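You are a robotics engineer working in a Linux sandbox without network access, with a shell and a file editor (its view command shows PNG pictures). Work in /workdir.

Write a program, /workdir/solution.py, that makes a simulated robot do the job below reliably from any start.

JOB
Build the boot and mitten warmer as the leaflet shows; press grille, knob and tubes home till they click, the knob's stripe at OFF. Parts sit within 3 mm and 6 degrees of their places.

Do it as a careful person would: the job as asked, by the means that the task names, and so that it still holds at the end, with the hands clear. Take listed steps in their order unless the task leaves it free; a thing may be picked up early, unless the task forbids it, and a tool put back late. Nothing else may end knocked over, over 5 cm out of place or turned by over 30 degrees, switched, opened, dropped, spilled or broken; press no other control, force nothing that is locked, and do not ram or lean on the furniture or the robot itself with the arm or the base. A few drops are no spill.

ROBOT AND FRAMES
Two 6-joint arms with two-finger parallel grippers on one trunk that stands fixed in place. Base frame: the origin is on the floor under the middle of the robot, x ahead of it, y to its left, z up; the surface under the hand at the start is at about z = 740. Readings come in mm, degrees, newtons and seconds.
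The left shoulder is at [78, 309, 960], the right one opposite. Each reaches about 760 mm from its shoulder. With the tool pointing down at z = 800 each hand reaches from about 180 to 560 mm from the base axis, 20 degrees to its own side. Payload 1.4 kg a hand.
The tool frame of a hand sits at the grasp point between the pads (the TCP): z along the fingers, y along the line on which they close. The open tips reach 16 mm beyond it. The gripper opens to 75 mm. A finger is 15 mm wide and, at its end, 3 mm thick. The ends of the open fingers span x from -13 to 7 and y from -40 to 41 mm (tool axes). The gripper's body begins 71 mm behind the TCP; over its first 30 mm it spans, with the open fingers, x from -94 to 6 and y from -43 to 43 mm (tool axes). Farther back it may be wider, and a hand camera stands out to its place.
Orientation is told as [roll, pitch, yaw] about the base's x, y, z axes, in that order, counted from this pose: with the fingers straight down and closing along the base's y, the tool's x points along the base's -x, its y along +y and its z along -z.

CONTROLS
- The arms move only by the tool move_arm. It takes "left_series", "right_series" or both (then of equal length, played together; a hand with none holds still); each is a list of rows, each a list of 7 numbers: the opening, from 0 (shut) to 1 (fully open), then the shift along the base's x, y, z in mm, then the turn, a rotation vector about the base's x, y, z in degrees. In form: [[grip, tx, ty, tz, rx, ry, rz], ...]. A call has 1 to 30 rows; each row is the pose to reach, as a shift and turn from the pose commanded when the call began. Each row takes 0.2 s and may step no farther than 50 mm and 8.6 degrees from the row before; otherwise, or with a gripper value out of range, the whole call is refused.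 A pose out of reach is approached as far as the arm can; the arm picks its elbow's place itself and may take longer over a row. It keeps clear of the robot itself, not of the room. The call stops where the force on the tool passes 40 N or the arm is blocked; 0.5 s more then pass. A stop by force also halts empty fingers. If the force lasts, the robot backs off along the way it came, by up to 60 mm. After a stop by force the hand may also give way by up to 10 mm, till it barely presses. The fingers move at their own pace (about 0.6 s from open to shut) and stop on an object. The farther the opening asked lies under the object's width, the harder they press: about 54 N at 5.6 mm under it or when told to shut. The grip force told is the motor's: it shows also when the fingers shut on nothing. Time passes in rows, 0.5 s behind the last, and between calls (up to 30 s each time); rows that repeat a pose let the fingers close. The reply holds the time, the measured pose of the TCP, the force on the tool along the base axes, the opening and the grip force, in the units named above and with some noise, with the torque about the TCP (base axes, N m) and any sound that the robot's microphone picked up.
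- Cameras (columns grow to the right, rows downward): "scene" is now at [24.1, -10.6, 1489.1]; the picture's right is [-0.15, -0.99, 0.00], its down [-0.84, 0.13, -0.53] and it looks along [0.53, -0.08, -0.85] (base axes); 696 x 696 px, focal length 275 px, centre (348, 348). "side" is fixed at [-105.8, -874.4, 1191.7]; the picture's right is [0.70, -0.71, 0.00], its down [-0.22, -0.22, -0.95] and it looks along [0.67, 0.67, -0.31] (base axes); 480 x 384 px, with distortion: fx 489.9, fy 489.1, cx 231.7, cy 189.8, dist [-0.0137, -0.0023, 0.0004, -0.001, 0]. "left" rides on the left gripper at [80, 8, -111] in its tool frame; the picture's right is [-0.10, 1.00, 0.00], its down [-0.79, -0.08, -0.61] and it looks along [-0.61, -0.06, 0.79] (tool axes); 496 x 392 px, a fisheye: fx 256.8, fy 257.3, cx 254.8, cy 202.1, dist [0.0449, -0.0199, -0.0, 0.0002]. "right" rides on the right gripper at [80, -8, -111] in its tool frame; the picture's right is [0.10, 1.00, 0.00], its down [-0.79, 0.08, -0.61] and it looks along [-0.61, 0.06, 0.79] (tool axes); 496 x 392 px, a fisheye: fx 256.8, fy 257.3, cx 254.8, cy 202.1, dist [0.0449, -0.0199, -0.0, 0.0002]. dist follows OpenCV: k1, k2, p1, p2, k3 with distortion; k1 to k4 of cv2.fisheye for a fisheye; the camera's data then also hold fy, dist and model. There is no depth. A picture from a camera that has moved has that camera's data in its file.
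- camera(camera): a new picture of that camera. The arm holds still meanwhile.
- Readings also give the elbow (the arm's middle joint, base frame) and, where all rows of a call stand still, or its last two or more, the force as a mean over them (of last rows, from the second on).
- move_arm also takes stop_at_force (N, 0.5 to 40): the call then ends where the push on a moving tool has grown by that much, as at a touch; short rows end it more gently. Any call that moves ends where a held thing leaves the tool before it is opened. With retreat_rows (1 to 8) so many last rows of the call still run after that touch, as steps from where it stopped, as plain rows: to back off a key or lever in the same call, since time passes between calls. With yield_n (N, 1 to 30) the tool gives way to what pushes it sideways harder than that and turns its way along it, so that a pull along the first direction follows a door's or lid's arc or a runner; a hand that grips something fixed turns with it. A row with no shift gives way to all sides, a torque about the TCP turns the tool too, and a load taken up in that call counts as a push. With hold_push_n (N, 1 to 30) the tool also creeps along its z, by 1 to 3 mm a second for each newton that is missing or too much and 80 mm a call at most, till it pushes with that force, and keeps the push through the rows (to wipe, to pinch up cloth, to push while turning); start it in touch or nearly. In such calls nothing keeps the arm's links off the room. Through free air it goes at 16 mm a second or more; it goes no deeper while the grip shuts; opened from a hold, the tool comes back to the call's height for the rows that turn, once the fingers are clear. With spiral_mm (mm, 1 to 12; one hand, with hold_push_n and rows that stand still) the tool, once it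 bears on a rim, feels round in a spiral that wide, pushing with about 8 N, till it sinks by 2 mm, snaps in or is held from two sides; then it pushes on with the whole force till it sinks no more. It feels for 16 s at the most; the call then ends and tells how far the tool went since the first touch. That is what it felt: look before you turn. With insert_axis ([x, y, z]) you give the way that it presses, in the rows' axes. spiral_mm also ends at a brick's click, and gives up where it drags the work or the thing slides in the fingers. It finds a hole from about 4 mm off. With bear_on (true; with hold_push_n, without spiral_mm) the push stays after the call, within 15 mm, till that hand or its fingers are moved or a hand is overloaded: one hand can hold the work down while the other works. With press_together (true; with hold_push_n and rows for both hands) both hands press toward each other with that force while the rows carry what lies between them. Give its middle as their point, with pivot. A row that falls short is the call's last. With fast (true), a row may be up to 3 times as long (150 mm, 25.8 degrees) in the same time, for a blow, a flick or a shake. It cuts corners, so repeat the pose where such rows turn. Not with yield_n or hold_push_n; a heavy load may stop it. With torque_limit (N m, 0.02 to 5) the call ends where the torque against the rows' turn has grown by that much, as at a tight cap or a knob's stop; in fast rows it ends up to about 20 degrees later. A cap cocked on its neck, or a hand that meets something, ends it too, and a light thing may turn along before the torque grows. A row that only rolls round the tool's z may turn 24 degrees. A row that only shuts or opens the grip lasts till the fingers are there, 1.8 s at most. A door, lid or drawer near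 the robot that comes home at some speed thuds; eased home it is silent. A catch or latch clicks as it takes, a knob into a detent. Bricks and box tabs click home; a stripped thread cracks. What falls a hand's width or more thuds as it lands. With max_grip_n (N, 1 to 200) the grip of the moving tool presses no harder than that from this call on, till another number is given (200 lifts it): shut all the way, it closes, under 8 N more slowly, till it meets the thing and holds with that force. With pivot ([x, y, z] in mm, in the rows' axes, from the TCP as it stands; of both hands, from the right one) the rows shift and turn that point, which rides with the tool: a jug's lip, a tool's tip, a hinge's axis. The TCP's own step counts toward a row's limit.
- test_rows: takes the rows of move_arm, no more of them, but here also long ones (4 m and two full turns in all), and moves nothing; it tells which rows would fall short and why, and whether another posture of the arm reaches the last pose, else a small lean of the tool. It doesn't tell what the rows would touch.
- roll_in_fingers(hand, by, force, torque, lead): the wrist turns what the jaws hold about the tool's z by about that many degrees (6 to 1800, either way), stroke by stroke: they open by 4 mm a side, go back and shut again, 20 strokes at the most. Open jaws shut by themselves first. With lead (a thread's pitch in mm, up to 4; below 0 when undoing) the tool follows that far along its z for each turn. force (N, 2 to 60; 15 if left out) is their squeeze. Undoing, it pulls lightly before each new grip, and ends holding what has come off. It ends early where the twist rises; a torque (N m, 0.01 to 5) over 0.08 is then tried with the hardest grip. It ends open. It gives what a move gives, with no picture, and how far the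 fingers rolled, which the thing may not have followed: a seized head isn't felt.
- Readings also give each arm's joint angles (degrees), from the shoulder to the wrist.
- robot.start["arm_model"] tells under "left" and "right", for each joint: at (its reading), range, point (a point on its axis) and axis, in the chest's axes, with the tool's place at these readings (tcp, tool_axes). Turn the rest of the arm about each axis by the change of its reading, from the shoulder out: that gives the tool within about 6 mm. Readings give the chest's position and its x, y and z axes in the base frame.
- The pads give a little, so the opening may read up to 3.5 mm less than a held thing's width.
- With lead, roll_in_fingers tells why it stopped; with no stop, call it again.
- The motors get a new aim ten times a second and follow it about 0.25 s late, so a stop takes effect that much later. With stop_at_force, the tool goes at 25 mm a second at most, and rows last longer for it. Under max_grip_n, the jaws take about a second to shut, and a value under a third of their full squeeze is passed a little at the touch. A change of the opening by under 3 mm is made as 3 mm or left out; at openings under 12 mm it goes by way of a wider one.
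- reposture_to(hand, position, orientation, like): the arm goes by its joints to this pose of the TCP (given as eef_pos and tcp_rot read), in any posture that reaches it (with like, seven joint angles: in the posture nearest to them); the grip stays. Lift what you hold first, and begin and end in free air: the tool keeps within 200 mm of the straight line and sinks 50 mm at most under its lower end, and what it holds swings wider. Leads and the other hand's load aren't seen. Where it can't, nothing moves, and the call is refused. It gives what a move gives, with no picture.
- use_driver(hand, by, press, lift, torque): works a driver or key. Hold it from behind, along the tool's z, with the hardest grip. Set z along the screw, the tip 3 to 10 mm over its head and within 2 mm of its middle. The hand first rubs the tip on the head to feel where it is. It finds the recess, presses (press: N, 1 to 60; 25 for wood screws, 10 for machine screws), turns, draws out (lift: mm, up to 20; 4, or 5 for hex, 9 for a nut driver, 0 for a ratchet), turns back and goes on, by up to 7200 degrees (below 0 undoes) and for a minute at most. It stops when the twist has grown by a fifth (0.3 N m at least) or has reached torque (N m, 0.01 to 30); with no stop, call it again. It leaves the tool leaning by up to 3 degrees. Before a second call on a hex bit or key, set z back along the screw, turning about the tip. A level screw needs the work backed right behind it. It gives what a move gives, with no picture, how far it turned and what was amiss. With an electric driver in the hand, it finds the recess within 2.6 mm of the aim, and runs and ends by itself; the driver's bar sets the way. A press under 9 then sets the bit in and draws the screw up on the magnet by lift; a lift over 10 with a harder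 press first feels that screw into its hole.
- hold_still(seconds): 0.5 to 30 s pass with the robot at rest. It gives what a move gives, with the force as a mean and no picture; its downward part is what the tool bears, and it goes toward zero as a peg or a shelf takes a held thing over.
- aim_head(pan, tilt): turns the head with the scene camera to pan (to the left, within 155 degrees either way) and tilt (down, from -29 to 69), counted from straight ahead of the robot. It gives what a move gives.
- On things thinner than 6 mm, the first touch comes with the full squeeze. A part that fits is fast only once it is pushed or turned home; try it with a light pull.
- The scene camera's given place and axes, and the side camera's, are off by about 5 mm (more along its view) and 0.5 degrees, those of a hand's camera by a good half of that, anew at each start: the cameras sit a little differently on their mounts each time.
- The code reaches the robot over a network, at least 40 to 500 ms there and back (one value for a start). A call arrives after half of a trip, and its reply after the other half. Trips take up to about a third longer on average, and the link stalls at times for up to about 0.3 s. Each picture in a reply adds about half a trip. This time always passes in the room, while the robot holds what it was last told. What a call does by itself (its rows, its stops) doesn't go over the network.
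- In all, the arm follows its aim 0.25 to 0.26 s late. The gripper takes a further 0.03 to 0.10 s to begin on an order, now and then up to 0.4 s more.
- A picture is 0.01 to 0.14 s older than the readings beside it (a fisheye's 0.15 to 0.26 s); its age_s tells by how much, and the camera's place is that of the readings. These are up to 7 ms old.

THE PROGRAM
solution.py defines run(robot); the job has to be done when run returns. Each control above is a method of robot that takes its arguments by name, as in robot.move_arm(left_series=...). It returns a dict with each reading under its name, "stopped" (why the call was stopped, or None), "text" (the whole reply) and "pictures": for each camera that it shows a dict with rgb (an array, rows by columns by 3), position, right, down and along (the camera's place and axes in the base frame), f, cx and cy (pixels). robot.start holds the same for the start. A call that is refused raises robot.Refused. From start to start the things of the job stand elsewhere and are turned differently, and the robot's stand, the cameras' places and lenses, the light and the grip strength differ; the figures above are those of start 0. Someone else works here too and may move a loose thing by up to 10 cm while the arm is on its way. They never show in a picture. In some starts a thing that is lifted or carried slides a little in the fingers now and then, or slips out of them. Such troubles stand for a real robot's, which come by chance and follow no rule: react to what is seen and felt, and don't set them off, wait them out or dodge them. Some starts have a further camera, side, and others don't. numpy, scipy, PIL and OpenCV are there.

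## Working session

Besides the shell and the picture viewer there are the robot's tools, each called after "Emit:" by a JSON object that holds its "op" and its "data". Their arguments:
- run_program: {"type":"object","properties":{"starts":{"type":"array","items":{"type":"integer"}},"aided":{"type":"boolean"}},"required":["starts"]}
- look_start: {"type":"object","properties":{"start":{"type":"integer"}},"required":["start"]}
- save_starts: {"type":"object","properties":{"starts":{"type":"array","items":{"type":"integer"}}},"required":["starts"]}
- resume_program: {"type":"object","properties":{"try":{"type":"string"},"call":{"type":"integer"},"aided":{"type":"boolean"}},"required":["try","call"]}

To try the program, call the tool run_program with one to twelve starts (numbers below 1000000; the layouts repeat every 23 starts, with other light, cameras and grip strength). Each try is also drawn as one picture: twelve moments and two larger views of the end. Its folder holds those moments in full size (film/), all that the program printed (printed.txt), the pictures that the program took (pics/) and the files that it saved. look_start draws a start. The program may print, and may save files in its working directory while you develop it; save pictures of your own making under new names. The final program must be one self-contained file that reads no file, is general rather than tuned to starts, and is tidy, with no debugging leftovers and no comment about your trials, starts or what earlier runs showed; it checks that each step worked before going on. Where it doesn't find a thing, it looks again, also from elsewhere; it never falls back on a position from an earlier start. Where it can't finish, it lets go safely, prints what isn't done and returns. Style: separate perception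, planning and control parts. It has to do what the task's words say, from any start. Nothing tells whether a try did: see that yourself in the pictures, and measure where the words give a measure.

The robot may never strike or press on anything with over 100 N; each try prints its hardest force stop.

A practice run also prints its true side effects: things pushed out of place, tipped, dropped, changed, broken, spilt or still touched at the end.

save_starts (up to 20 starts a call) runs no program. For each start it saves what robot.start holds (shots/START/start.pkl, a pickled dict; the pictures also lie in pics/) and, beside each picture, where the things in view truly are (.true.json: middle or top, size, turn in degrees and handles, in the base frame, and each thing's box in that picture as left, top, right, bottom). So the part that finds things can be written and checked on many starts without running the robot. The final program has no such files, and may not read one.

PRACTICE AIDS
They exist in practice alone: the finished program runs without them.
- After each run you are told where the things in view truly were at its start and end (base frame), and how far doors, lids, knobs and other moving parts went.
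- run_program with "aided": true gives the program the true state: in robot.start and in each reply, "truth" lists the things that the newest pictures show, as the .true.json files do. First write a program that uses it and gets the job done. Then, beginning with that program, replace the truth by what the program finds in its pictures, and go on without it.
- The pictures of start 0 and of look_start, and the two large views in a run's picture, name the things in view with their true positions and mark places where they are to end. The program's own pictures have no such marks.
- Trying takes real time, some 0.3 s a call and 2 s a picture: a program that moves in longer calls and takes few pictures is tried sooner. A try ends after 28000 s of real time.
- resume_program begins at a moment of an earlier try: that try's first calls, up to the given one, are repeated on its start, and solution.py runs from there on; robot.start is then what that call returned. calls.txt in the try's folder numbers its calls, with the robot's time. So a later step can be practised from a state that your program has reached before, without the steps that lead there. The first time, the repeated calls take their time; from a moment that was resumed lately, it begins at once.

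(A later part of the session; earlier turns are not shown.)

```bash
cd /workdir; cat src/i_job.py
```

```text
# ======================================================================================
# The job
# ======================================================================================

class Setback(Exception):
    """A step did not work, and can be tried again."""


@dataclass
class Hold:
    """A part in a hand; the grasps are the tool's pose in the part's frame."""
    arm: Arm
    part: Thing
    grasp: np.ndarray           # as last seen
    taken: np.ndarray           # as the fingers closed


def squared_up(grasp):
    """A grasp as it is once the pads have centred the part and turned it parallel to them."""
    pose = inverse(grasp)
    pose = aligned(pose, pose[:3, 2] * [1, 0, 1])
    pose[1, 3] = 0
    return inverse(pose)


def side_of(pose):
    return "left" if origin(pose)[1] > 0 else "right"


class Builder:
    PATIENCE = 20               # tries without progress after which the job is given up
    SURE_ODDS = 8.0             # log odds at which a tube's foot counts as known
    AIMS = ((0, 0), (0, 0), (4, 0), (-4, 0), (0, 3.5), (0, -3.5), (8, 0), (-8, 0))

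    def __init__(self, robot):
        self.robot = robot
        self.steps = leaflet_steps()
        self.world = World(self.steps)
        self.calibration = Calibration()
        self.arms = {side: Arm(robot, side, self.calibration) for side in MIRROR}
        self.eyes = Perception(robot, self.arms, self.world, self.calibration)
        self.grasp_planner = GraspPlanner(self.world, self.calibration)
        self.path_planner = PathPlanner(self.world, self.calibration)
        self.hold = None
        self.calibrated = set()
        self.tries = 0              # since the last progress
        self.looked_from = []       # postures from which a part could not be made out
        self.suspects = []          # parts of which one has been heard to unlatch

    # ---- getting about ----

    def travel(self, arm, goal, opening=None):
        """Takes an arm to a posture, the other one being out of the way."""
        if goal is not PARKED:
            self.park(self.arms[OTHER[arm.side]])
        load = (self.hold.part, self.hold.grasp) if self.hold and self.hold.arm is arm else None
        widest = max(opening or 0, arm.width)
        cramped = widest > arm.width + 3 and self.room_of(arm, widest) < 8
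        way = self.path_planner.route(arm.side, arm.q, goal, arm.width if cramped else widest, load)
        if way is None:
            raise Setback("no free way for the arm")
        arm.follow(*way, None if cramped else opening)
        if cramped:
            arm.set_opening(opening)

    def room_of(self, arm, opening):
        return self.path_planner.arm_gaps(arm.side, arm.q[None], opening, None)[0]

    def park(self, arm):
        if np.abs(arm.q - PARKED).max() > 5 * DEG:
            self.travel(arm, PARKED)

    def calibrate(self, arm):
        """Looks at the base from the postures in which an arm is least well known."""
        side = arm.side
        postures = self.path_planner.viewpoints(side, origin(self.world.base.pose), (250, 330), 55)

        def doubt(q):
            covariance = self.calibration.uncertainty(partial(self.calibration.tool, side, q, 0))
            return np.trace(covariance[:3, :3]) + 200 ** 2 * np.trace(covariance[3:, 3:])

        postures = list(postures[::len(postures) // 60 + 1])
        middle = np.median(postures, 0)
        postures.sort(key=lambda q: -self.path_planner.travel_of(q, middle))
        good_looks = 0
        for _ in range(min(9, len(postures))):
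            self.travel(arm, postures.pop(), FULL_OPENING)
            good_looks += self.eyes.look(side).shows_base
            if good_looks == 5:
                break
            if good_looks:
                postures.sort(key=doubt)
        if good_looks < 2:
            raise Setback("the hand's camera does not find the base")
        self.calibrated.add(side)

    def ready_arm(self, side):
        if side not in self.calibrated:
            self.calibrate(self.arms[side])
        return self.arms[side]

    # ---- finding things ----

    def survey(self, fallen=False):
        """Looks over the table with the head's camera, the arms being out of the way."""
        for arm in self.arms.values():
            self.park(arm)
        for pan in (None, 0, 30, -30):
            if pan is not None:
                self.robot.aim_head(pan=pan, tilt=55)
            view = self.eyes.look("scene")
            if view.shows_base:
                self.eyes.find_table(view)
                self.eyes.take_stock(view, fallen)
                return view
        raise Setback("the base is not to be seen")

    def locate(self, kind):
        """The loose parts of a kind; if all are lost, the hands' cameras search the table."""
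        def found():
            return [part for part in self.world.loose(kind) if part.pose is not None]

        if not found():
            view = self.survey(fallen=True)
            spots = self.world.spots(WORK_AREA, 25, 10) + (TABLE_HEIGHT + 15) * UP
            solids = self.world.solids()
            spots = spots[within_reach(spots) & (clearance(spots[:, None], 0, solids) > 5)]
            wanted = 1 + 8.0 * ~view.sees(spots, solids)
            for part in self.world.loose(kind):
                if part.last_place is not None:
                    wanted += 20 * (np.linalg.norm((spots - part.last_place)[:, :2], axis=1) < 110)
            for _ in range(12):
                if found():
                    break
                wanted *= 1 - 0.9 * self.look_among(spots, wanted)
        if not found():
            raise Setback(f"no {kind.name} is to be seen")
        return found()

    def has_dropped_into(self, seats):
        """Looks whether a part that was lost over one of some seats is in it, if only partly."""
        for part, seat in itertools.product(self.world.loose(seats[0].kind), seats):
            goal = self.world.goal(seat)
            if part.pose is None and part.last_place is not None and np.linalg.norm(
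                    (part.last_place - origin(goal))[:2]) < 30:
                arm = self.ready_arm(side_of(goal))
                view = self.look_at(arm, Thing(part.shape, goal), arm.q)
                part.rest_at(goal, seat)
                if self.eyes.measure_seated(view, part) or self.eyes.find_stuck(view, part, seat):
                    return True
                part.lose()
        return False

    def look_among(self, spots, wanted):
        """Takes stock from over the most wanted of some spots; tells which ones it has covered."""
        near = np.linalg.norm(spots[:, None] - spots, axis=-1) < 110
        k = (near @ wanted).argmax()
        arm = self.ready_arm(side_of(shift(spots[k])))
        posture = self.path_planner.viewpoint(arm.side, Thing(BOOT, shift(spots[k])), arm.q)
        if posture is None:
            return near[k]
        self.travel(arm, posture, FULL_OPENING)
        view = self.eyes.look(arm.side)
        self.eyes.take_stock(view, fallen=True)
        covered = view.sees(spots, self.world.solids())
        covered &= np.linalg.norm(spots - view.eye, axis=1) < 400
        return covered | (np.linalg.norm(spots - spots[k], axis=1) < 60)

    def look_at(self, arm, thing, near, unlike=()):
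        """A view of a thing from well above it."""
        posture = self.path_planner.viewpoint(arm.side, thing, near, unlike)
        if posture is None:
            raise Setback("no place to look from")
        self.travel(arm, posture, FULL_OPENING)
        return self.eyes.look(arm.side)

    def study(self, part, move):
        """Measures a loose part from above, with the hand that is to take it; tells which."""
        arm = self.ready_arm(move.side if move else side_of(part.pose))
        near = arm.joints_for(move.start @ move.grasp) if move else arm.q
        for _ in range(3):
            view = self.look_at(arm, part, near, self.looked_from)
            if self.eyes.study(view, part):
                if part.shape in TUBES and part.foot_odds < self.SURE_ODDS:
                    self.find_foot(arm, part, view)
                return arm.side
            if part.pose is None:
                break
            self.looked_from.append(arm.q)
        part.lose()
        raise Setback(f"the {part.shape.name} is not where it was")

    def find_foot(self, arm, tube, view):
        """Looks at a tube from close by until it is clear which end is its foot."""
        tube.weigh_ends(0.5 * foot_evidence(view, tube.shape, tube.pose))
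        postures = []
        while tube.foot_odds < self.SURE_ODDS and len(postures) < 4:
            postures.append(self.path_planner.side_view(arm.side, tube, arm.q, postures))
            if postures[-1] is None:
                return
            self.travel(arm, postures[-1], FULL_OPENING)
            view = self.eyes.look(arm.side)
            if not self.eyes.study(view, tube):
                raise Setback(f"the {tube.shape.name} is not where it was")
            tube.weigh_ends(foot_evidence(view, tube.shape, tube.pose))

    # ---- taking a part and letting it go ----

    def reach_for(self, move):
        """Brings the open fingers round a part, after a last look, and shuts them."""
        arm, part = self.arms[move.side], move.part
        part.pose = move.start
        planned = move.start @ move.grasp
        opening = self.grasp_planner.widest_opening(arm.side, part, planned, move.opening)
        self.travel(arm, arm.joints_for(risen(planned, LOOK_RISE)), opening)
        arm.hover(risen(planned, LOOK_RISE), 1)
        if not within(arm.tool(), risen(planned, LOOK_RISE), 10, 5):
            raise Setback(f"the hand does not get to the {part.shape.name}")
        measure = self.eyes.measure_seated if part.seat else self.eyes.measure
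        if measure(self.eyes.look(arm.side), part) is False:
            raise Setback(f"the {part.shape.name} is not as expected")
        tool = part.pose @ move.grasp
        if not within(planned, tool, 9, 9):
            raise Setback(f"the {part.shape.name} lies otherwise than planned")
        arm.steer([(risen(tool, 20), 0, 3), (tool, 0, 6), (tool, 0, 4)])
        for limit in (10, 7):
            miss = np.linalg.norm(difference(arm.tool() @ shift(PINCH), tool @ shift(PINCH))[:3])
            if miss > limit:
                raise Setback("something is in the fingers' way")
            if miss > 1.8:
                arm.bias = arm.bias + 0.6 * (arm.joints_for(tool) - arm.q)
                arm.steer([(tool, 0, 6)])
        self.grip(arm, part, move.sure)

    def grip(self, arm, part, sure=True):
        grasp = inverse(part.pose) @ arm.tool()
        arm.set_opening(0)
        least, most = part.shape.width + np.array([-4, 3] if sure else [-6, 35])
        if not least < arm.width < most:
            part.doubt = None
            raise Setback(f"the fingers did not close on the {part.shape.name}")
        if arm.width < part.shape.width + 1:
            grasp = squared_up(grasp)
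        self.hold, part.held = Hold(arm, part, grasp, grasp), True

    def check_hold(self):
        """Notes where the held part is, or that it has slipped out."""
        hold = self.hold
        hold.part.pose = hold.arm.tool() @ inverse(hold.grasp)
        if hold.arm.width < 0.5 * hold.part.shape.width:
            self.hold = None
            hold.part.lose()
            raise Setback(f"the {hold.part.shape.name} slipped out of the fingers")

    def look_at_hold(self):
        """Measures how the part sits in the fingers; returns the view."""
        hold = self.hold
        self.check_hold()
        view = self.eyes.look(hold.arm.side)
        slid = not within(inverse(hold.taken), inverse(hold.grasp), 3, 3)
        grasp = self.eyes.measure_held(view, hold.part, hold.arm.tool(),
                                       [hold.taken] + [hold.grasp] * slid)
        hold.grasp = hold.grasp if grasp is None else grasp
        self.check_hold()
        return view

    def let_go(self, pose, seat=None):
        """Opens the fingers on a part that rests at a pose, and takes the hand up and away."""
        arm, part = self.hold.arm, self.hold.part
        clicked = part.clicked
        opening = self.grasp_planner.widest_opening(arm.side, part, arm.tool(), arm.width + 9)
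        arm.set_opening(opening)
        self.hold = None
        part.rest_at(pose, seat)
        part.clicked = clicked
        arm.rise(LOOK_RISE)

    def place_among(self, stops):
        """The best pose at one of some stops for the held part, as it now sits in the fingers."""
        hold = self.hold
        pose = self.grasp_planner.place_for(hold.arm.side, hold.part, hold.grasp, stops)
        if pose is None:
            raise Setback(f"the {hold.part.shape.name} cannot be placed as it is held")
        return pose

    def put_down(self, stops):
        """Puts the held part on the table at one of some stops."""
        hold, arm, goal = self.hold, self.hold.arm, self.place_among(stops)
        self.travel(arm, arm.joints_for(shift(0, 0, 20) @ goal @ hold.grasp))
        self.look_at_hold()
        tool = goal @ hold.grasp
        arm.hover(shift(0, 0, 10) @ tool)
        arm.steer([(tool, 0, 5), (tool, 1.5, 4)])
        arm.relax()
        self.check_hold()
        self.let_go(shift(*(origin(hold.part.pose) - origin(goal))[:2], 0) @ goal)

    def draw_nearer(self, arm, part):
        """Draws a part in from the end of the arm's reach; tells whether there was a way to."""
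        stroke = self.grasp_planner.drawing_stroke(arm.side, part)
        if stroke is None:
            return False
        believed, above = part.pose, shift(0, 0, LOOK_RISE) @ stroke[0]
        arm.set_opening(0)
        self.travel(arm, arm.joints_for(above))
        arm.hover(above, 1)
        seen = self.eyes.measure(self.eyes.look(arm.side), part)
        if seen is False or not within(believed, part.pose, 12, 9):
            raise Setback(f"the {part.shape.name} is not as expected")
        start, end, arrival = shift(origin(part.pose) - origin(believed)) @ stroke
        arm.steer([(start, 0, 7), (start, 2, 4), (end, 2, 14), (end, 2, 3)])
        arm.steer([(arm.tool(), 0, 4), (shift(0, 0, LOOK_RISE) @ arm.tool(), 0, 4)], dither=0)
        part.rest_at(arrival)
        return True

    # ---- fitting a part ----

    def line_up(self, seat, goal=None):
        """Looks at the held part and a seat from just over it; goes there if no goal is set."""
        hold, arm = self.hold, self.hold.arm
        for _ in range(3):
            if goal is None:
                goal = self.place_among([Stop(self.world.goal(seat), seat)])
                insertion = Insertion(arm, hold.grasp, goal, seat)
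                self.travel(arm, arm.joints_for(insertion.tool_at((0, 0), SEAT_RISE + 3)))
                arm.hover(insertion.tool_at((0, 0), SEAT_RISE), 1)
            self.calibration.doubt_base(0.7, 0.2)
            view, carrier = self.look_at_hold(), self.world.part_in(seat.on)
            if carrier and self.eyes.measure_seated(view, carrier) is False:
                carrier.clicked = False
            self.check_latches()
            exact = self.world.goal(seat)
            goal = exact if seat.kind is KNOB else spun_like(exact, goal)
            insertion = Insertion(arm, hold.grasp, goal, seat)
            if within(arm.tool(), insertion.tool_at((0, 0), SEAT_RISE), 20, 12):
                return insertion
            goal = None
        raise Setback(f"the {seat.kind.name} cannot be lined up with its place")

    def fit(self, seat):
        """Feels the held part into a seat, presses it home if it is to click, and lets it go."""
        hold, arm, goal = self.hold, self.hold.arm, None
        for aim in self.AIMS:
            insertion = self.line_up(seat, goal)
            goal = insertion.goal
            across = insertion.at_mouth[:3, 1]
            enter = insertion.mount if seat.on else insertion.seek
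            if enter(aim[0] * np.cross(across, UP) + aim[1] * across):
                break
            insertion.withdraw()
        else:
            raise Setback(f"the {seat.kind.name} does not go in")
        self.check_hold()
        if insertion.offset()[2] < -seat.depth - insertion.tolerance:
            raise Setback(f"the {seat.kind.name} finds nothing to rest on")
        self.check_latches()
        hold.part.pose, hold.part.seat = goal, seat
        if seat.clicks:
            self.press_home(insertion)
        elif not seat.on:
            arm.relax()
        self.let_go(goal, seat)
        self.calibration.doubt_base(1, 0.3)
        self.confirm(arm, hold.part)

    def heed_sounds(self):
        """Puts each snap and pop down to the latching part nearest to the hand; tells of any."""
        sounds = [sound for arm in self.arms.values() for sound in arm.listen()]
        for sound, place in sounds:
            parts = sorted((part for part in self.world.parts if part.seat and part.seat.clicks),
                           key=lambda part: np.linalg.norm((origin(part.pose) - place)[:2]))
            self.suspects = parts[1:] if sound == "pop" else []
            if parts:
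                parts[0].clicked = sound == "snap"
        return bool(sounds)

    def check_latches(self):
        self.heed_sounds()
        for part in self.world.parts:
            if part.seat and part.seat.clicks and not part.clicked:
                raise Setback(f"the {part.shape.name} has come loose")

    def press_home(self, insertion):
        """Presses the held part until it clicks, letting it right itself between presses.

        One that stays silent may have been home already; then another is the loose one.
        """
        arm, part, silent = self.hold.arm, self.hold.part, True
        for attempt in range(3):
            if attempt:
                arm.relax()
                arm.set_opening(arm.width + 7)
                self.hold, part.held = None, False
                self.grip(arm, part)
                insertion = Insertion(arm, inverse(part.pose) @ arm.tool(), part.pose, part.seat)
            insertion.press()
            silent &= not self.heed_sounds()
            if part.clicked or silent and attempt:
                break
        if silent and insertion.resists_pull() and not self.heed_sounds():
            part.clicked = True
            if self.suspects:
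                self.suspects.pop(0).clicked = False

    def set_aside(self, part):
        """Takes a part out of its seat and puts it on the table."""
        move = self.grasp_planner.next_move([part], [])
        if move is None:
            raise Setback(f"the {part.shape.name} cannot be taken out")
        self.carry(move)

    def put_right(self, part):
        """Takes a new hold on a part that is in its seat but not home, to turn and press it.

        A tube that does not click even so may be upside down, and is taken out again.
        """
        for rider in self.world.riders(part):
            self.set_aside(rider)
        move = self.grasp_planner.righting_move(part)
        if move is None:
            raise Setback(f"the {part.shape.name} cannot be reached")
        arm = self.ready_arm(move.side)
        self.confirm(arm, part, self.look_at(arm, part, arm.joints_for(move.start @ move.grasp)))
        if self.world.is_home(part):
            return
        self.grasp_planner.failures.append(move.start @ move.grasp)
        self.reach_for(move)
        part.pose = spun_like(self.world.goal(part.seat), part.pose)
        if part.shape is KNOB:
            self.turn_to_off()
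        if not part.clicked:
            insertion = Insertion(arm, self.hold.grasp, part.pose, part.seat)
            insertion.steer((0, 0), [(insertion.offset()[2], 2, 6)])
            self.press_home(insertion)
        self.let_go(part.pose, part.seat)
        self.calibration.doubt_base(1, 0.3)
        self.confirm(arm, part)
        if part.shape in TUBES and not part.clicked:
            self.set_aside(part)
            part.weigh_ends(-part.foot_odds - 3)
        if not (part.seat and self.world.is_home(part)):
            raise Setback(f"the {part.shape.name} does not go home")

    def turn_to_off(self):
        arm, knob = self.hold.arm, self.hold.part
        goal, grasp = self.world.goal(knob.seat), inverse(knob.pose) @ arm.tool()
        count = int(abs(difference(knob.pose, goal)[5]) / (3 * DEG)) + 2
        poses = between(knob.pose, goal, np.linspace(0, 1, count))
        arm.steer([(pose @ grasp, 0, 1) for pose in poses] + [(goal @ grasp, 0, 4)])
        knob.pose = goal

    def confirm(self, arm, part, view=None):
        """Makes sure that a part is in its seat, looking from elsewhere if it seems not to be.

        The knob is also looked at anew unless its stripe is seen to be at OFF.
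        """
        def in_doubt():
            return seen is False or part.shape is KNOB and not (seen and self.world.at_off(part))

        postures = []
        seen = self.eyes.measure_seated(view or self.eyes.look(arm.side), part)
        while in_doubt() and len(postures) < 2:
            postures.append(arm.q)
            seen = self.eyes.measure_seated(self.look_at(arm, part, arm.q, postures), part)
        if seen is False:
            for lost in self.world.riders(part) + [part]:
                lost.lose()
            raise Setback(f"the {part.shape.name} is not in its place")

    # ---- the order of things ----

    def supply(self, seats):
        """Makes one move that brings a part nearer to one of some seats."""
        self.survey()
        if self.has_dropped_into(seats):
            return
        planner, parts = self.grasp_planner, self.locate(seats[0].kind)
        move = planner.next_move(parts, seats)
        part = move.part if move else parts[self.tries % len(parts)]
        for _ in range(2):
            side = self.study(part, move)
            move = planner.next_move([part], seats)
            awkward = move is None or move.cost > 2 * planner.HIGH_COST
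            if awkward and self.draw_nearer(self.arms[side], part):
                return
            move = move or planner.clearing_move(part)
            if move is None:
                raise Setback(f"the {part.shape.name} cannot be reached")
            if move.side == side and move.part is part:
                break
            part, seats = move.part, seats if move.part is part else []
        self.carry(move)

    def carry(self, move):
        """Takes a part, and fits it or puts it down; the planner will shun what leads nowhere."""
        arm, part, failures = self.ready_arm(move.side), move.part, self.grasp_planner.failures
        failures.append(move.start @ move.grasp)
        self.reach_for(move)
        part.seat = None
        arm.rise(LOOK_RISE + 10, UP)
        self.eyes.follow_moves(self.look_at_hold())
        failures[-1] = move.goal @ move.grasp
        if move.seat:
            self.fit(move.seat)
        else:
            self.eyes.follow_moves(self.eyes.look("scene"))
            self.put_down([Stop(move.goal)])
        if move.seat or self.tries < 2:
            failures.pop()

    def next_task(self):
        """The first thing that the leaflet asks and that is not done; None if there is none."""
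        self.heed_sounds()
        for step in self.steps:
            for part in map(self.world.part_in, step):
                if part and not self.world.is_home(part):
                    return partial(self.put_right, part)
            seats = [seat for seat in step if not self.world.part_in(seat)]
            if seats:
                return partial(self.supply, seats)
        return None

    def undone(self):
        seats = [(seat, self.world.part_in(seat)) for step in self.steps for seat in step]
        return [seat.kind.name for seat, part in seats if not (part and self.world.is_home(part))]

    def inspect(self):
        """Looks the finished warmer over."""
        arm = self.ready_arm(side_of(self.world.base.pose))
        view = self.look_at(arm, self.world.base, arm.q)
        for part in self.world.parts:
            self.confirm(arm, part, view)
        if self.undone():
            raise Setback("the knob is not at OFF")

    def clear_hands(self):
        """After a setback: puts down what is held, and takes the hands up from the things."""
        if self.hold:
            with suppress(Setback):
                self.check_hold()
        if self.hold and self.hold.part.seat:
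            self.hold.arm.relax()
            self.let_go(self.hold.part.pose, self.hold.part.seat)
        for arm in self.arms.values():
            held = self.hold and self.hold.arm is arm
            if not held and arm.opening == 0:
                arm.set_opening(min(arm.width + 15, FULL_OPENING))
            if held or self.room_of(arm, arm.width) < 20:
                arm.rise(LOOK_RISE)
        if self.hold:
            self.look_at_hold()
            self.put_away()

    def put_away(self):
        """Puts the held part on a free place; if need be just as it leans, so that it topples."""
        hold, planner = self.hold, self.grasp_planner
        stops = planner.relay_stops(hold.part)
        pose = planner.place_for(hold.arm.side, hold.part, hold.grasp, stops)
        if pose is not None:
            self.put_down([Stop(pose)])
        else:
            self.put_down(planner.relay_stops(hold.part, as_it_leans=True))
            hold.part.lose()

    def build(self):
        """Works through the leaflet until all is done, or until it gets no further."""
        fewest_left, troubled = len(self.undone()), False
        while self.tries < self.PATIENCE:
            try:
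                if troubled:
                    self.clear_hands()
                troubled = False
                task = self.next_task()
                if task is None:
                    self.inspect()
                    return
                task()
            except Exception as trouble:        # whatever it is, the step is taken anew
                print(f"Setback: {trouble}.")
                troubled = True
            self.tries += 1
            if len(self.undone()) < fewest_left:
                self.tries, fewest_left = 0, len(self.undone())
                self.grasp_planner.failures.clear()
                self.looked_from.clear()

    def finish(self):
        """Leaves the hands empty and clear of the table."""
        for action in (self.clear_hands, *(partial(self.park, arm) for arm in self.arms.values())):
            with suppress(Exception):
                action()


def run(robot):
    builder = Builder(robot)
    builder.build()
    builder.finish()
    undone = builder.undone()
    print(f"Not done: {', '.join(undone)}." if undone else "The warmer is built.")
```

```bash
cd /workdir; cat src/f_perception.py
```

```text
# ======================================================================================
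# Perception: keeping the world model up to date
# ======================================================================================

BRIGHT_INSIDE = np.ones(3)


def area_around(point, reach):
    return np.array([point[:2] - reach, point[:2] + reach]).clip(*WORK_AREA)


def shows_top(view, pose):
    """Whether a view is steep enough for reading the stripe on the knob."""
    return unit(view.eye - origin(pose)) @ pose[:3, 2] > 0.5


def read_stripe(view, pose):
    """The knob's pose turned so that its x axis runs along the stripe; None if none is seen."""
    def paleness(frames, x, y):
        points = apply(frames, np.stack(grid(x, y, KNOB.length / 2 + 0.5), -1))
        pixels = view.pixels(points)
        free = 1 - view.sample(view.hidden, pixels)
        return view.sample(view.rgb, pixels)[..., 1:].mean(-1) * free

    guesses = pose @ turn(2, np.arange(0, 360, 3) * DEG)
    profile = paleness(guesses, np.arange(5.0, 12.5), [-0.7, 0.7]).mean(1)
    usual = np.median(profile)
    if profile.max() < 1.25 * usual + 10:
        return None
    pose = guesses[profile.argmax()]
    along, across = np.arange(4.0, 12.1), np.arange(-3.6, 3.7, 0.3)
    noise = 0.5 * view.pixel_size(origin(pose))
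    for _ in range(2):
        pale = paleness(pose, along, across).reshape(len(along), -1) - usual
        pale = (pale - 0.3 * pale.max(1, keepdims=True)).clip(0) + 1e-6
        weights = np.r_[np.minimum(2 * pale.max(1) / pale.max(), 1) / noise, 1 / 0.8]
        middles = np.r_[pale @ across / pale.sum(1), 0]
        pose = pose @ turn(2, np.arctan(np.polyfit(np.r_[along, 0], middles, 1, w=weights)[0]))
    return pose


def by_its_band(view, pose):
    """The pose of a fallen cartridge, turned so that its green band is on its upper half."""
    axis, heights = pose[:3, 2], np.arange(-14, 15)
    facing = unit(np.cross(np.cross(axis, view.eye - origin(pose)), axis))
    points = origin(pose) + CARTRIDGE.radius * facing + np.outer(heights, axis)
    red, green, _ = view.sample(view.rgb, view.pixels(points)).T
    return pose if heights[(green - red).argmax()] >= 0 else pose @ turn(0, np.pi)


def leeway(shape, pose):
    """The covariance of a thing's pose as found from afar, given the ways in which it can lie."""
    if shape is LEAFLET:
        return variances((15, 15, 1), (0, 1, 4))
    if isinstance(shape, Block):
        return carried_over(variances((20, 6, 0.7), (0, 0, 4)), pose, origin(pose))
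    if np.abs(pose[2, 2]) > 0.9:
        return variances((6, 6, 1.5), (0.3, 0.3, 0))
    spin, slide = np.r_[0, 0, 0, pose[:3, 2]], np.r_[pose[:3, 2], 0, 0, 0] * 18 * (shape in TUBES)
    kept = np.eye(6) - np.outer(spin, spin)
    return kept @ variances((6, 6, 4), (5, 5, 6)) @ kept + np.outer(slide, slide)


class Perception:
    GOOD_MATCH = 0.4

    def __init__(self, robot, arms, world, calibration):
        self.robot, self.arms, self.world, self.calibration = robot, arms, world, calibration
        self.table_colours = {name: [] for name in ("scene", *MIRROR)}
        self.finger_looks = dict.fromkeys(MIRROR, 0)
        self.decoys = []            # shapes and poses that proved to be something else

    # ---- taking pictures ----

    def look(self, name):
        """A new view from a camera, calibrated on the base where that shows in it."""
        if name in MIRROR:
            self.arms[name].settle()
        picture = self.robot.camera(camera=name)["pictures"][name]
        if name == "scene":
            told = shift(picture["position"])
            axes = np.array([picture["right"], picture["down"], picture["along"]]).T
            told[:3, :3] = Rotation.from_matrix(axes).as_matrix()
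            camera = partial(self.calibration.scene_camera, told)
        else:
            arm = self.arms[name]
            self.calibration.note_posture(name, arm.q)
            camera = partial(self.calibration.hand_camera, name, arm.q, arm.play)
        view = View(picture, camera())
        if name in MIRROR and self.finger_looks[name] < 3:
            self.calibrate_on_fingers(view, camera, self.arms[name])
        self.hide_arms(view, name)
        colours = self.table_colours[name]
        seen = view.table_colour(self.world.solids())
        if seen is not None:
            colours.append(seen)
        view.balance(np.median(colours, 0) if colours else TABLE_RGB)
        view.shows_base = self.calibrate_on_base(view, camera, name)
        if view.shows_base and name in MIRROR:
            view.mark_rims(*BASE.contours(self.world.base.pose, view.eye))
        return view

    def hide_arms(self, view, name):
        for side, arm in self.arms.items():
            if side == name:
                Fingers(arm.width).hide(view, arm.tool())
            else:
                centres, radii = self.calibration.link_balls(side, arm.q)
                view.hide_balls(centres, radii + 15)
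                centres, radii = hand_balls(side, arm.width)
                view.hide_balls(apply(arm.tool(), centres), radii + 12)

    def calibrate_on_fingers(self, view, camera, arm):
        def appears(x):
            tool = self.calibration.tool(arm.side, arm.q, arm.play, x)
            return view.pose @ inverse(camera(x)) @ tool

        fit = fit_pose([view], Fingers(arm.width), arm.tool(), variances(5, 0.6),
                       reaches=(9, 6, 4, 2, 2), contrast=-BRIGHT_INSIDE)
        if fit.support > 0.6:
            self.calibration.observe(appears, fit.pose, fit.covariance + variances(0.3, 0.2))
            self.finger_looks[arm.side] += 1
            view.pose = camera()

    def calibrate_on_base(self, view, camera, name):
        """Corrects the calibration by how the base appears; tells whether it was seen."""
        def appears(x):
            return view.pose @ inverse(camera(x)) @ self.calibration.base(x)

        def fit_base():
            start = self.world.base.pose
            doubt = self.calibration.uncertainty(appears)
            rough = np.trace(doubt[3:, 3:]) > (1.5 * DEG) ** 2 and name in MIRROR
            if rough:
                start = self.turned_to_fit(view, start, origin(self.arms[name].tool()))
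            return fit_pose([view], BASE, start, 9 * doubt + variances(3, 0.5),
                            self.world.solids([self.world.base]), (7, 5, 3, 2, 2), BRIGHT_INSIDE)

        fit, mere_check = None, name == "scene" and self.world.base.pose is not None
        if self.world.base.pose is not None:
            points = BASE.outline(self.world.base.pose, view.eye)[0]
            shown = view.sees(points, self.world.solids([self.world.base])).mean()
            steepness = unit(view.eye - origin(self.world.base.pose))[2]
            if shown < 0.2 or steepness < 0.2:
                return False
            fit = fit_base()
        if fit is None or fit.support < 0.5:
            if not self.find_base(view):
                return False
            fit = fit_base()
            if fit.support < 0.5:
                return False
        covariance = fit.covariance + (variances(2, 0.4) if mere_check else variances(0.1, 0.03))
        if self.calibration.surprise(appears, fit.pose, covariance) > 7:
            self.calibration.doubt_base(10, 2)
        self.calibration.observe(appears, fit.pose, covariance)
        self.world.place_base(self.calibration.base())
        view.pose = camera()
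        return True

    @staticmethod
    def turned_to_fit(view, pose, pivot):
        """The base's pose, turned about the hand until its outline lies on the white plate."""
        light = cv2.GaussianBlur(view.rgb.min(2), (0, 0), 2)
        for span, step in ((7.5, 1.5), (1.5, 0.5)):
            angles = np.arange(-span, span + 0.1, step) * DEG
            turns = twist(np.stack(grid(0, 0, 0, angles, angles, angles), -1))
            poses = shift(pivot) @ turns @ shift(-pivot) @ pose
            outwards = 3 * np.cross(BASE.directions, UP)
            inner, outer = (view.pixels(apply(poses, (BASE.points + way)[::3]))
                            for way in (-outwards, outwards))
            free = (1 - view.sample(view.hidden, inner)) * (1 - view.sample(view.hidden, outer))
            steps = np.clip(view.sample(light, inner) - view.sample(light, outer), -40, 40)
            pose = poses[(steps * free).sum(1).argmax()]
        return pose

    def find_base(self, view):
        last = self.world.base.pose
        area = WORK_AREA if last is None else area_around(origin(last), 130)
        stances = BASE.stances()
        if last is not None:
            stances = stances[np.abs(wrap(heading_of(stances) - heading_of(last))) < 60 * DEG]
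        score, pose = search(view, BASE, stances, self.world.spots(area, 8), view.hidden, 8)
        if score < self.GOOD_MATCH:
            return False
        fit = fit_pose([view], BASE, pose, variances((10, 10, 0), (0, 0, 5)),
                       reaches=(8, 5, 3, 2, 2), contrast=BRIGHT_INSIDE)
        if fit.support < 0.45:
            return False
        self.calibration.move_base(BASE.on_table(fit.pose))
        if last is not None:
            self.calibration.doubt_base(15, 3)
        self.world.place_base(self.calibration.base())
        return True

    # ---- loose things ----

    def find_table(self, view):
        x, y = np.meshgrid(*(np.arange(a, b, 5) for a, b in WORK_AREA.T))
        spots = np.stack([x, y, np.full(x.shape, TABLE_HEIGHT)], -1)
        wood = view.sample(view.likeness("table") * (1 - view.hidden), view.pixels(spots))
        wood = cv2.morphologyEx(np.uint8(wood > 0.6), cv2.MORPH_OPEN, np.ones((7, 7)))
        _, labels, stats, _ = cv2.connectedComponentsWithStats(wood)
        large = 1 + np.flatnonzero(stats[1:, cv2.CC_STAT_AREA] > 1000)
        points = np.float32(spots[np.isin(labels, large)][:, :2])
        if len(points):
            self.world.table_edge = cv2.approxPolyDP(cv2.convexHull(points), 6, True)[:, 0]

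    def claimed(self, view, thing, on_base=False):
        """An image that marks what is hidden or is known to show something else.

        For a thing on the base, the top of that is left free but for its holes.
        """
        base, blocked = self.world.base, np.zeros_like(view.hidden)
        if on_base:
            view.cover(blocked, apply(base.pose, filled(BASE.hulls[0])), 1)
            view.cover(blocked, apply(base.pose, BASE.points), -1)
            for hole in BASE.points[BASE.outer_count:].reshape(-1, 40, 3):
                view.cover(blocked, apply(base.pose, hole), 1)
        others = [(other.shape, other.pose)
                  for other in self.world.known([thing, base] if on_base else [thing])
                  if isinstance(thing.shape, Block) or other.shape not in (TUBE_BOARD, NOZZLE_RACK)]
        decoys = [decoy for decoy in self.decoys if decoy[0] is thing.shape and thing.pose is None]
        for shape, pose in others + decoys:
            for hull in shape.hulls:
                view.cover(blocked, apply(pose, hull if len(hull) > 8 else filled(hull)), 1)
        return np.maximum(blocked, view.hidden)

    def is_there(self, view, thing):
        """Whether a thing still is where it is believed to be; None if the view cannot tell."""
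        shifts = np.stack(grid(np.arange(-8, 9, 2.0), np.arange(-8, 9, 2.0), 0), -1)
        if view.sees(origin(thing.pose)[None] + thing.shape.seeds).mean() < 0.5:
            return None
        on_base = isinstance(thing.shape, Kind) and self.world.over_base([origin(thing.pose)])[0]
        blocked = self.claimed(view, thing, on_base)
        scores, shown = match(view, thing.shape, thing.pose, shifts, blocked, 1)
        if shown[len(shown) // 2] < 0.6:
            return True if scores.max() > self.GOOD_MATCH else None
        return bool(scores.max() > 0.25)

    def best_match(self, view, thing, area, fallen):
        """The best score and pose for a thing in an area; fallen, it may also be on the base."""
        shape = thing.shape
        step = 8 if not isinstance(shape, Kind) else 4 if shape in TUBES else 2.5
        spots = self.world.spots(area, step, 8)
        if isinstance(shape, Kind):
            spots = spots[within_reach(spots)]
        if view.fisheye is not None:
            spots = spots[np.linalg.norm(spots + TABLE_HEIGHT * UP - view.eye, axis=1) < 480]
        blocked = self.claimed(view, thing)
        searches = [(shape.stances(), spots, blocked, 0.0)]
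        if fallen and isinstance(shape, Kind):
            spots = self.world.raised(spots)
            searches.append((shape.fallen_stances(), spots, blocked, 0.03))
            spots, blocked = spots[self.world.over_base(spots)], self.claimed(view, thing, True)
            handicap = 0.3 if shape.colour == "grey" else 0.1
            searches += [(shape.stances(), spots, blocked, handicap),
                         (shape.fallen_stances(), spots, blocked, handicap + 0.03)]
        best = (0.0, None)
        for stances, spots, blocked, handicap in searches:
            if len(stances) and len(spots):
                score, pose = search(view, shape, stances, spots, blocked, step)
                best = (score - handicap, pose) if score - handicap > best[0] else best
        return best

    def find(self, view, thing, area, fallen=False):
        """Searches an area for a thing, also for it fallen over; tells whether it was found."""
        shape = thing.shape
        score, pose = self.best_match(view, thing, area, fallen)
        if score < (0.25 if isinstance(shape, Block) else self.GOOD_MATCH):
            return False
        doubt, solids = leeway(shape, pose), self.world.solids([thing])
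        if isinstance(shape, Block):
            pose = fit_widely([view], shape, pose, doubt, solids).pose
        elif view.fisheye is None:
            level = np.diag([1, 1, 0.3, 0.3, 0.3, 1] if isinstance(shape, Kind) else np.ones(6))
            pose = fit_pose([view], shape, pose, level @ doubt @ level, solids, (3, 2, 2)).pose
        turned = read_stripe(view, pose) if shape is KNOB else None
        thing.rest_at(pose if turned is None else turned)
        thing.foot_odds = 0.0
        return True

    def movables(self):
        """The things that are not built in; those that are easier to tell come first."""
        order = (LEAFLET, IMPELLER, KNOB, MITTEN, BOOT, GRILLE, SHORT_TUBE, LONG_TUBE, CARTRIDGE,
                 NOZZLE_RACK, TUBE_BOARD)
        return sorted(self.world.fixtures + self.world.loose(), key=lambda t: order.index(t.shape))

    def follow_moves(self, view):
        """Checks the loose things that a view shows, and searches it for those that have moved."""
        moved = {thing: thing.pose for thing in self.movables() if thing.pose is not None
                 and (view.fisheye is None or np.linalg.norm(origin(thing.pose) - view.eye) < 380)
                 and self.is_there(view, thing) is False}
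        for thing in moved:
            thing.pose = None
        for thing, believed in moved.items():
            if not self.find(view, thing, area_around(origin(believed), 130), True):
                thing.pose = believed

    def take_stock(self, view, fallen=False):
        """Brings the loose things up to date with a view, and searches it for lost ones."""
        self.follow_moves(view)
        for thing in self.movables():
            if thing.pose is None and (view.fisheye is None or isinstance(thing.shape, Kind)):
                nearby = thing.last_place is not None and self.find(
                    view, thing, area_around(thing.last_place, 150), True)
                if not nearby:
                    self.find(view, thing, WORK_AREA, fallen)
        if view.fisheye is None:
            self.tell_boards_apart()

    def tell_boards_apart(self):
        """The two boards look alike from afar; the tubes' one is the one nearer to them."""
        boards = [thing for thing in self.world.fixtures if thing.shape is not LEAFLET]
        tubes = [origin(part.pose) for part in self.world.loose()
                 if part.shape in TUBES and part.pose is not None]
        if len(tubes) == 4 and all(board.pose is not None for board in boards):
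            boards.sort(key=lambda board: np.linalg.norm(origin(board.pose) - np.mean(tubes, 0)))
            for board, shape in zip(boards, (TUBE_BOARD, NOZZLE_RACK)):
                board.pose, board.shape = shape.on_table(board.pose), shape

    def measure(self, view, thing):
        """Measures a loose thing from close by; tells whether it is there, None if hidden."""
        solids, wide = self.world.solids([thing]), leeway(thing.shape, thing.pose)
        if view.trace(thing.shape, thing.pose, solids)[3] < 0.3:
            return None
        lying = abs(thing.pose[2, 2]) < 0.5
        if thing.doubt is None:
            fit = fit_widely([view], thing.shape, thing.pose, wide, solids)
        else:
            fit = fit_near_or_far(view, thing.shape, thing.pose, thing.doubt, wide, solids)
        if lying and thing.shape in NOZZLES:
            end_for_end = fit.pose @ shift(0, 0, 2 * thing.shape.holds.mean()) @ turn(0, np.pi)
            fit = max(fit, fit_widely([view], thing.shape, end_for_end, wide, solids),
                      key=lambda option: option.support)
        if fit.support < 0.45:
            return False
        if isinstance(thing.shape, Block):
            thing.pose = thing.shape.on_table(fit.pose)
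            return True
        if lying and thing.shape in TUBES:
            expected, doubt = self.world.resting(thing.shape, fit.pose)
            rested = fit_pose([view], thing.shape, fit.pose, doubt, solids, (3, 2, 2),
                              expected=expected)
            fit = rested if rested.support > fit.support - 0.1 else fit
        pose = spun_like(fit.pose, thing.pose)
        if lying and thing.shape is CARTRIDGE:
            pose = by_its_band(view, pose)
        if thing.shape is KNOB and shows_top(view, pose):
            pose = read_stripe(view, pose)
            if pose is None:
                return False
        thing.pose = pose
        thing.doubt = 4 * fit.covariance + variances(1.5 * view.pixel_size(origin(pose)), 0.4)
        return True

    def study(self, view, part):
        """Measures a part, searching the view if it has moved, and then the things next to it."""
        self.take_stock(view)
        if not self.measure(view, part):
            believed, gone = part.pose, self.is_there(view, part) is False
            part.lose()
            if not (self.find(view, part, area_around(part.last_place, 130), True)
                    and self.measure(view, part)):
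                if gone:
                    self.decoys.append((part.shape, believed))
                part.pose = None if gone else believed
                return False
        for thing in self.world.loose() + self.world.fixtures:
            if thing is not part and thing.pose is not None and thing.shape is not LEAFLET:
                if min(solid.distance(origin(part.pose)) for solid in thing.solids()) < 110:
                    self.measure(view, thing)
        return True

    # ---- parts in the hand and on the base ----

    def measure_held(self, view, part, tool, grasps):
        """The tool's pose in the frame of the part that it holds, found near one of some
        earlier ones; None if the part is not seen."""
        def fit_near(pose):
            near, far = (carried_over(variances((mm, 0.6, mm), (0.7, degrees, 0.7)),
                                      tool @ shift(PINCH), origin(pose))
                         for mm, degrees in ((1.3, 1.5), (6, 7)))
            return fit_near_or_far(view, part.shape, pose, near, far), pose

        fit, pose = max(map(fit_near, tool @ inverse(np.array(grasps))), key=lambda f: f[0].support)
        if fit.support < 0.45:
            return None
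        pose = spun_like(fit.pose, pose)
        turned = read_stripe(view, pose) if part.shape is KNOB and shows_top(view, pose) else None
        if turned is not None and turned[:3, 0] @ pose[:3, 0] > 0.9:
            pose = turned
        return inverse(pose) @ tool

    def measure_seated(self, view, part):
        """Measures a built-in part; tells whether it is in its seat, None if the view cannot."""
        goal = spun_like(self.world.goal(part.seat), part.pose)
        solids = self.world.solids([part])
        lean = 2.5 if part.shape in TUBES and not part.clicked else 0.5
        prior = carried_over(variances((0.6, 0.6, 0.3 if part.clicked else 1.0), (lean, lean, 0)),
                             goal @ shift(0, 0, -part.shape.length / 2), origin(goal))
        fit = fit_pose([view], part.shape, goal, prior, solids, (5, 3, 2, 2))
        if fit.visible < 0.2:
            return None
        _, pixels, normals, _ = view.trace(part.shape, fit.pose, solids)
        colour = view.likeness(SHADES.get(part.shape.colour, part.shape.colour))
        if (fit.support < 0.4 or view.sample(colour, pixels - 3 * normals).mean() < 0.5
                or difference(goal, fit.pose)[2] > 3.5):
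            return False
        if part.shape in TUBES:
            part.pose = spun_like(fit.pose, part.pose)
        if part.shape is KNOB:
            top = apply(goal, 11 * spokes(16) + KNOB.length / 2 * UP)
            in_view = shows_top(view, goal) and view.sees(top, solids).all()
            turned = read_stripe(view, fit.pose) if in_view else None
            if turned is None:
                return None
            part.pose = spun_like(goal, turned)
        return True

    def find_stuck(self, view, part, seat):
        """Looks for a part that has stuck on its way into a seat; tells whether it is there."""
        pose = shift(0, 0, seat.depth / 2) @ self.world.goal(seat)
        fit = fit_widely([view], part.shape, pose, variances((1.5, 1.5, seat.depth / 2), (3, 3, 0)),
                         self.world.solids([part]))
        part.rest_at(spun_like(fit.pose, pose))
        return fit.support > 0.6
```

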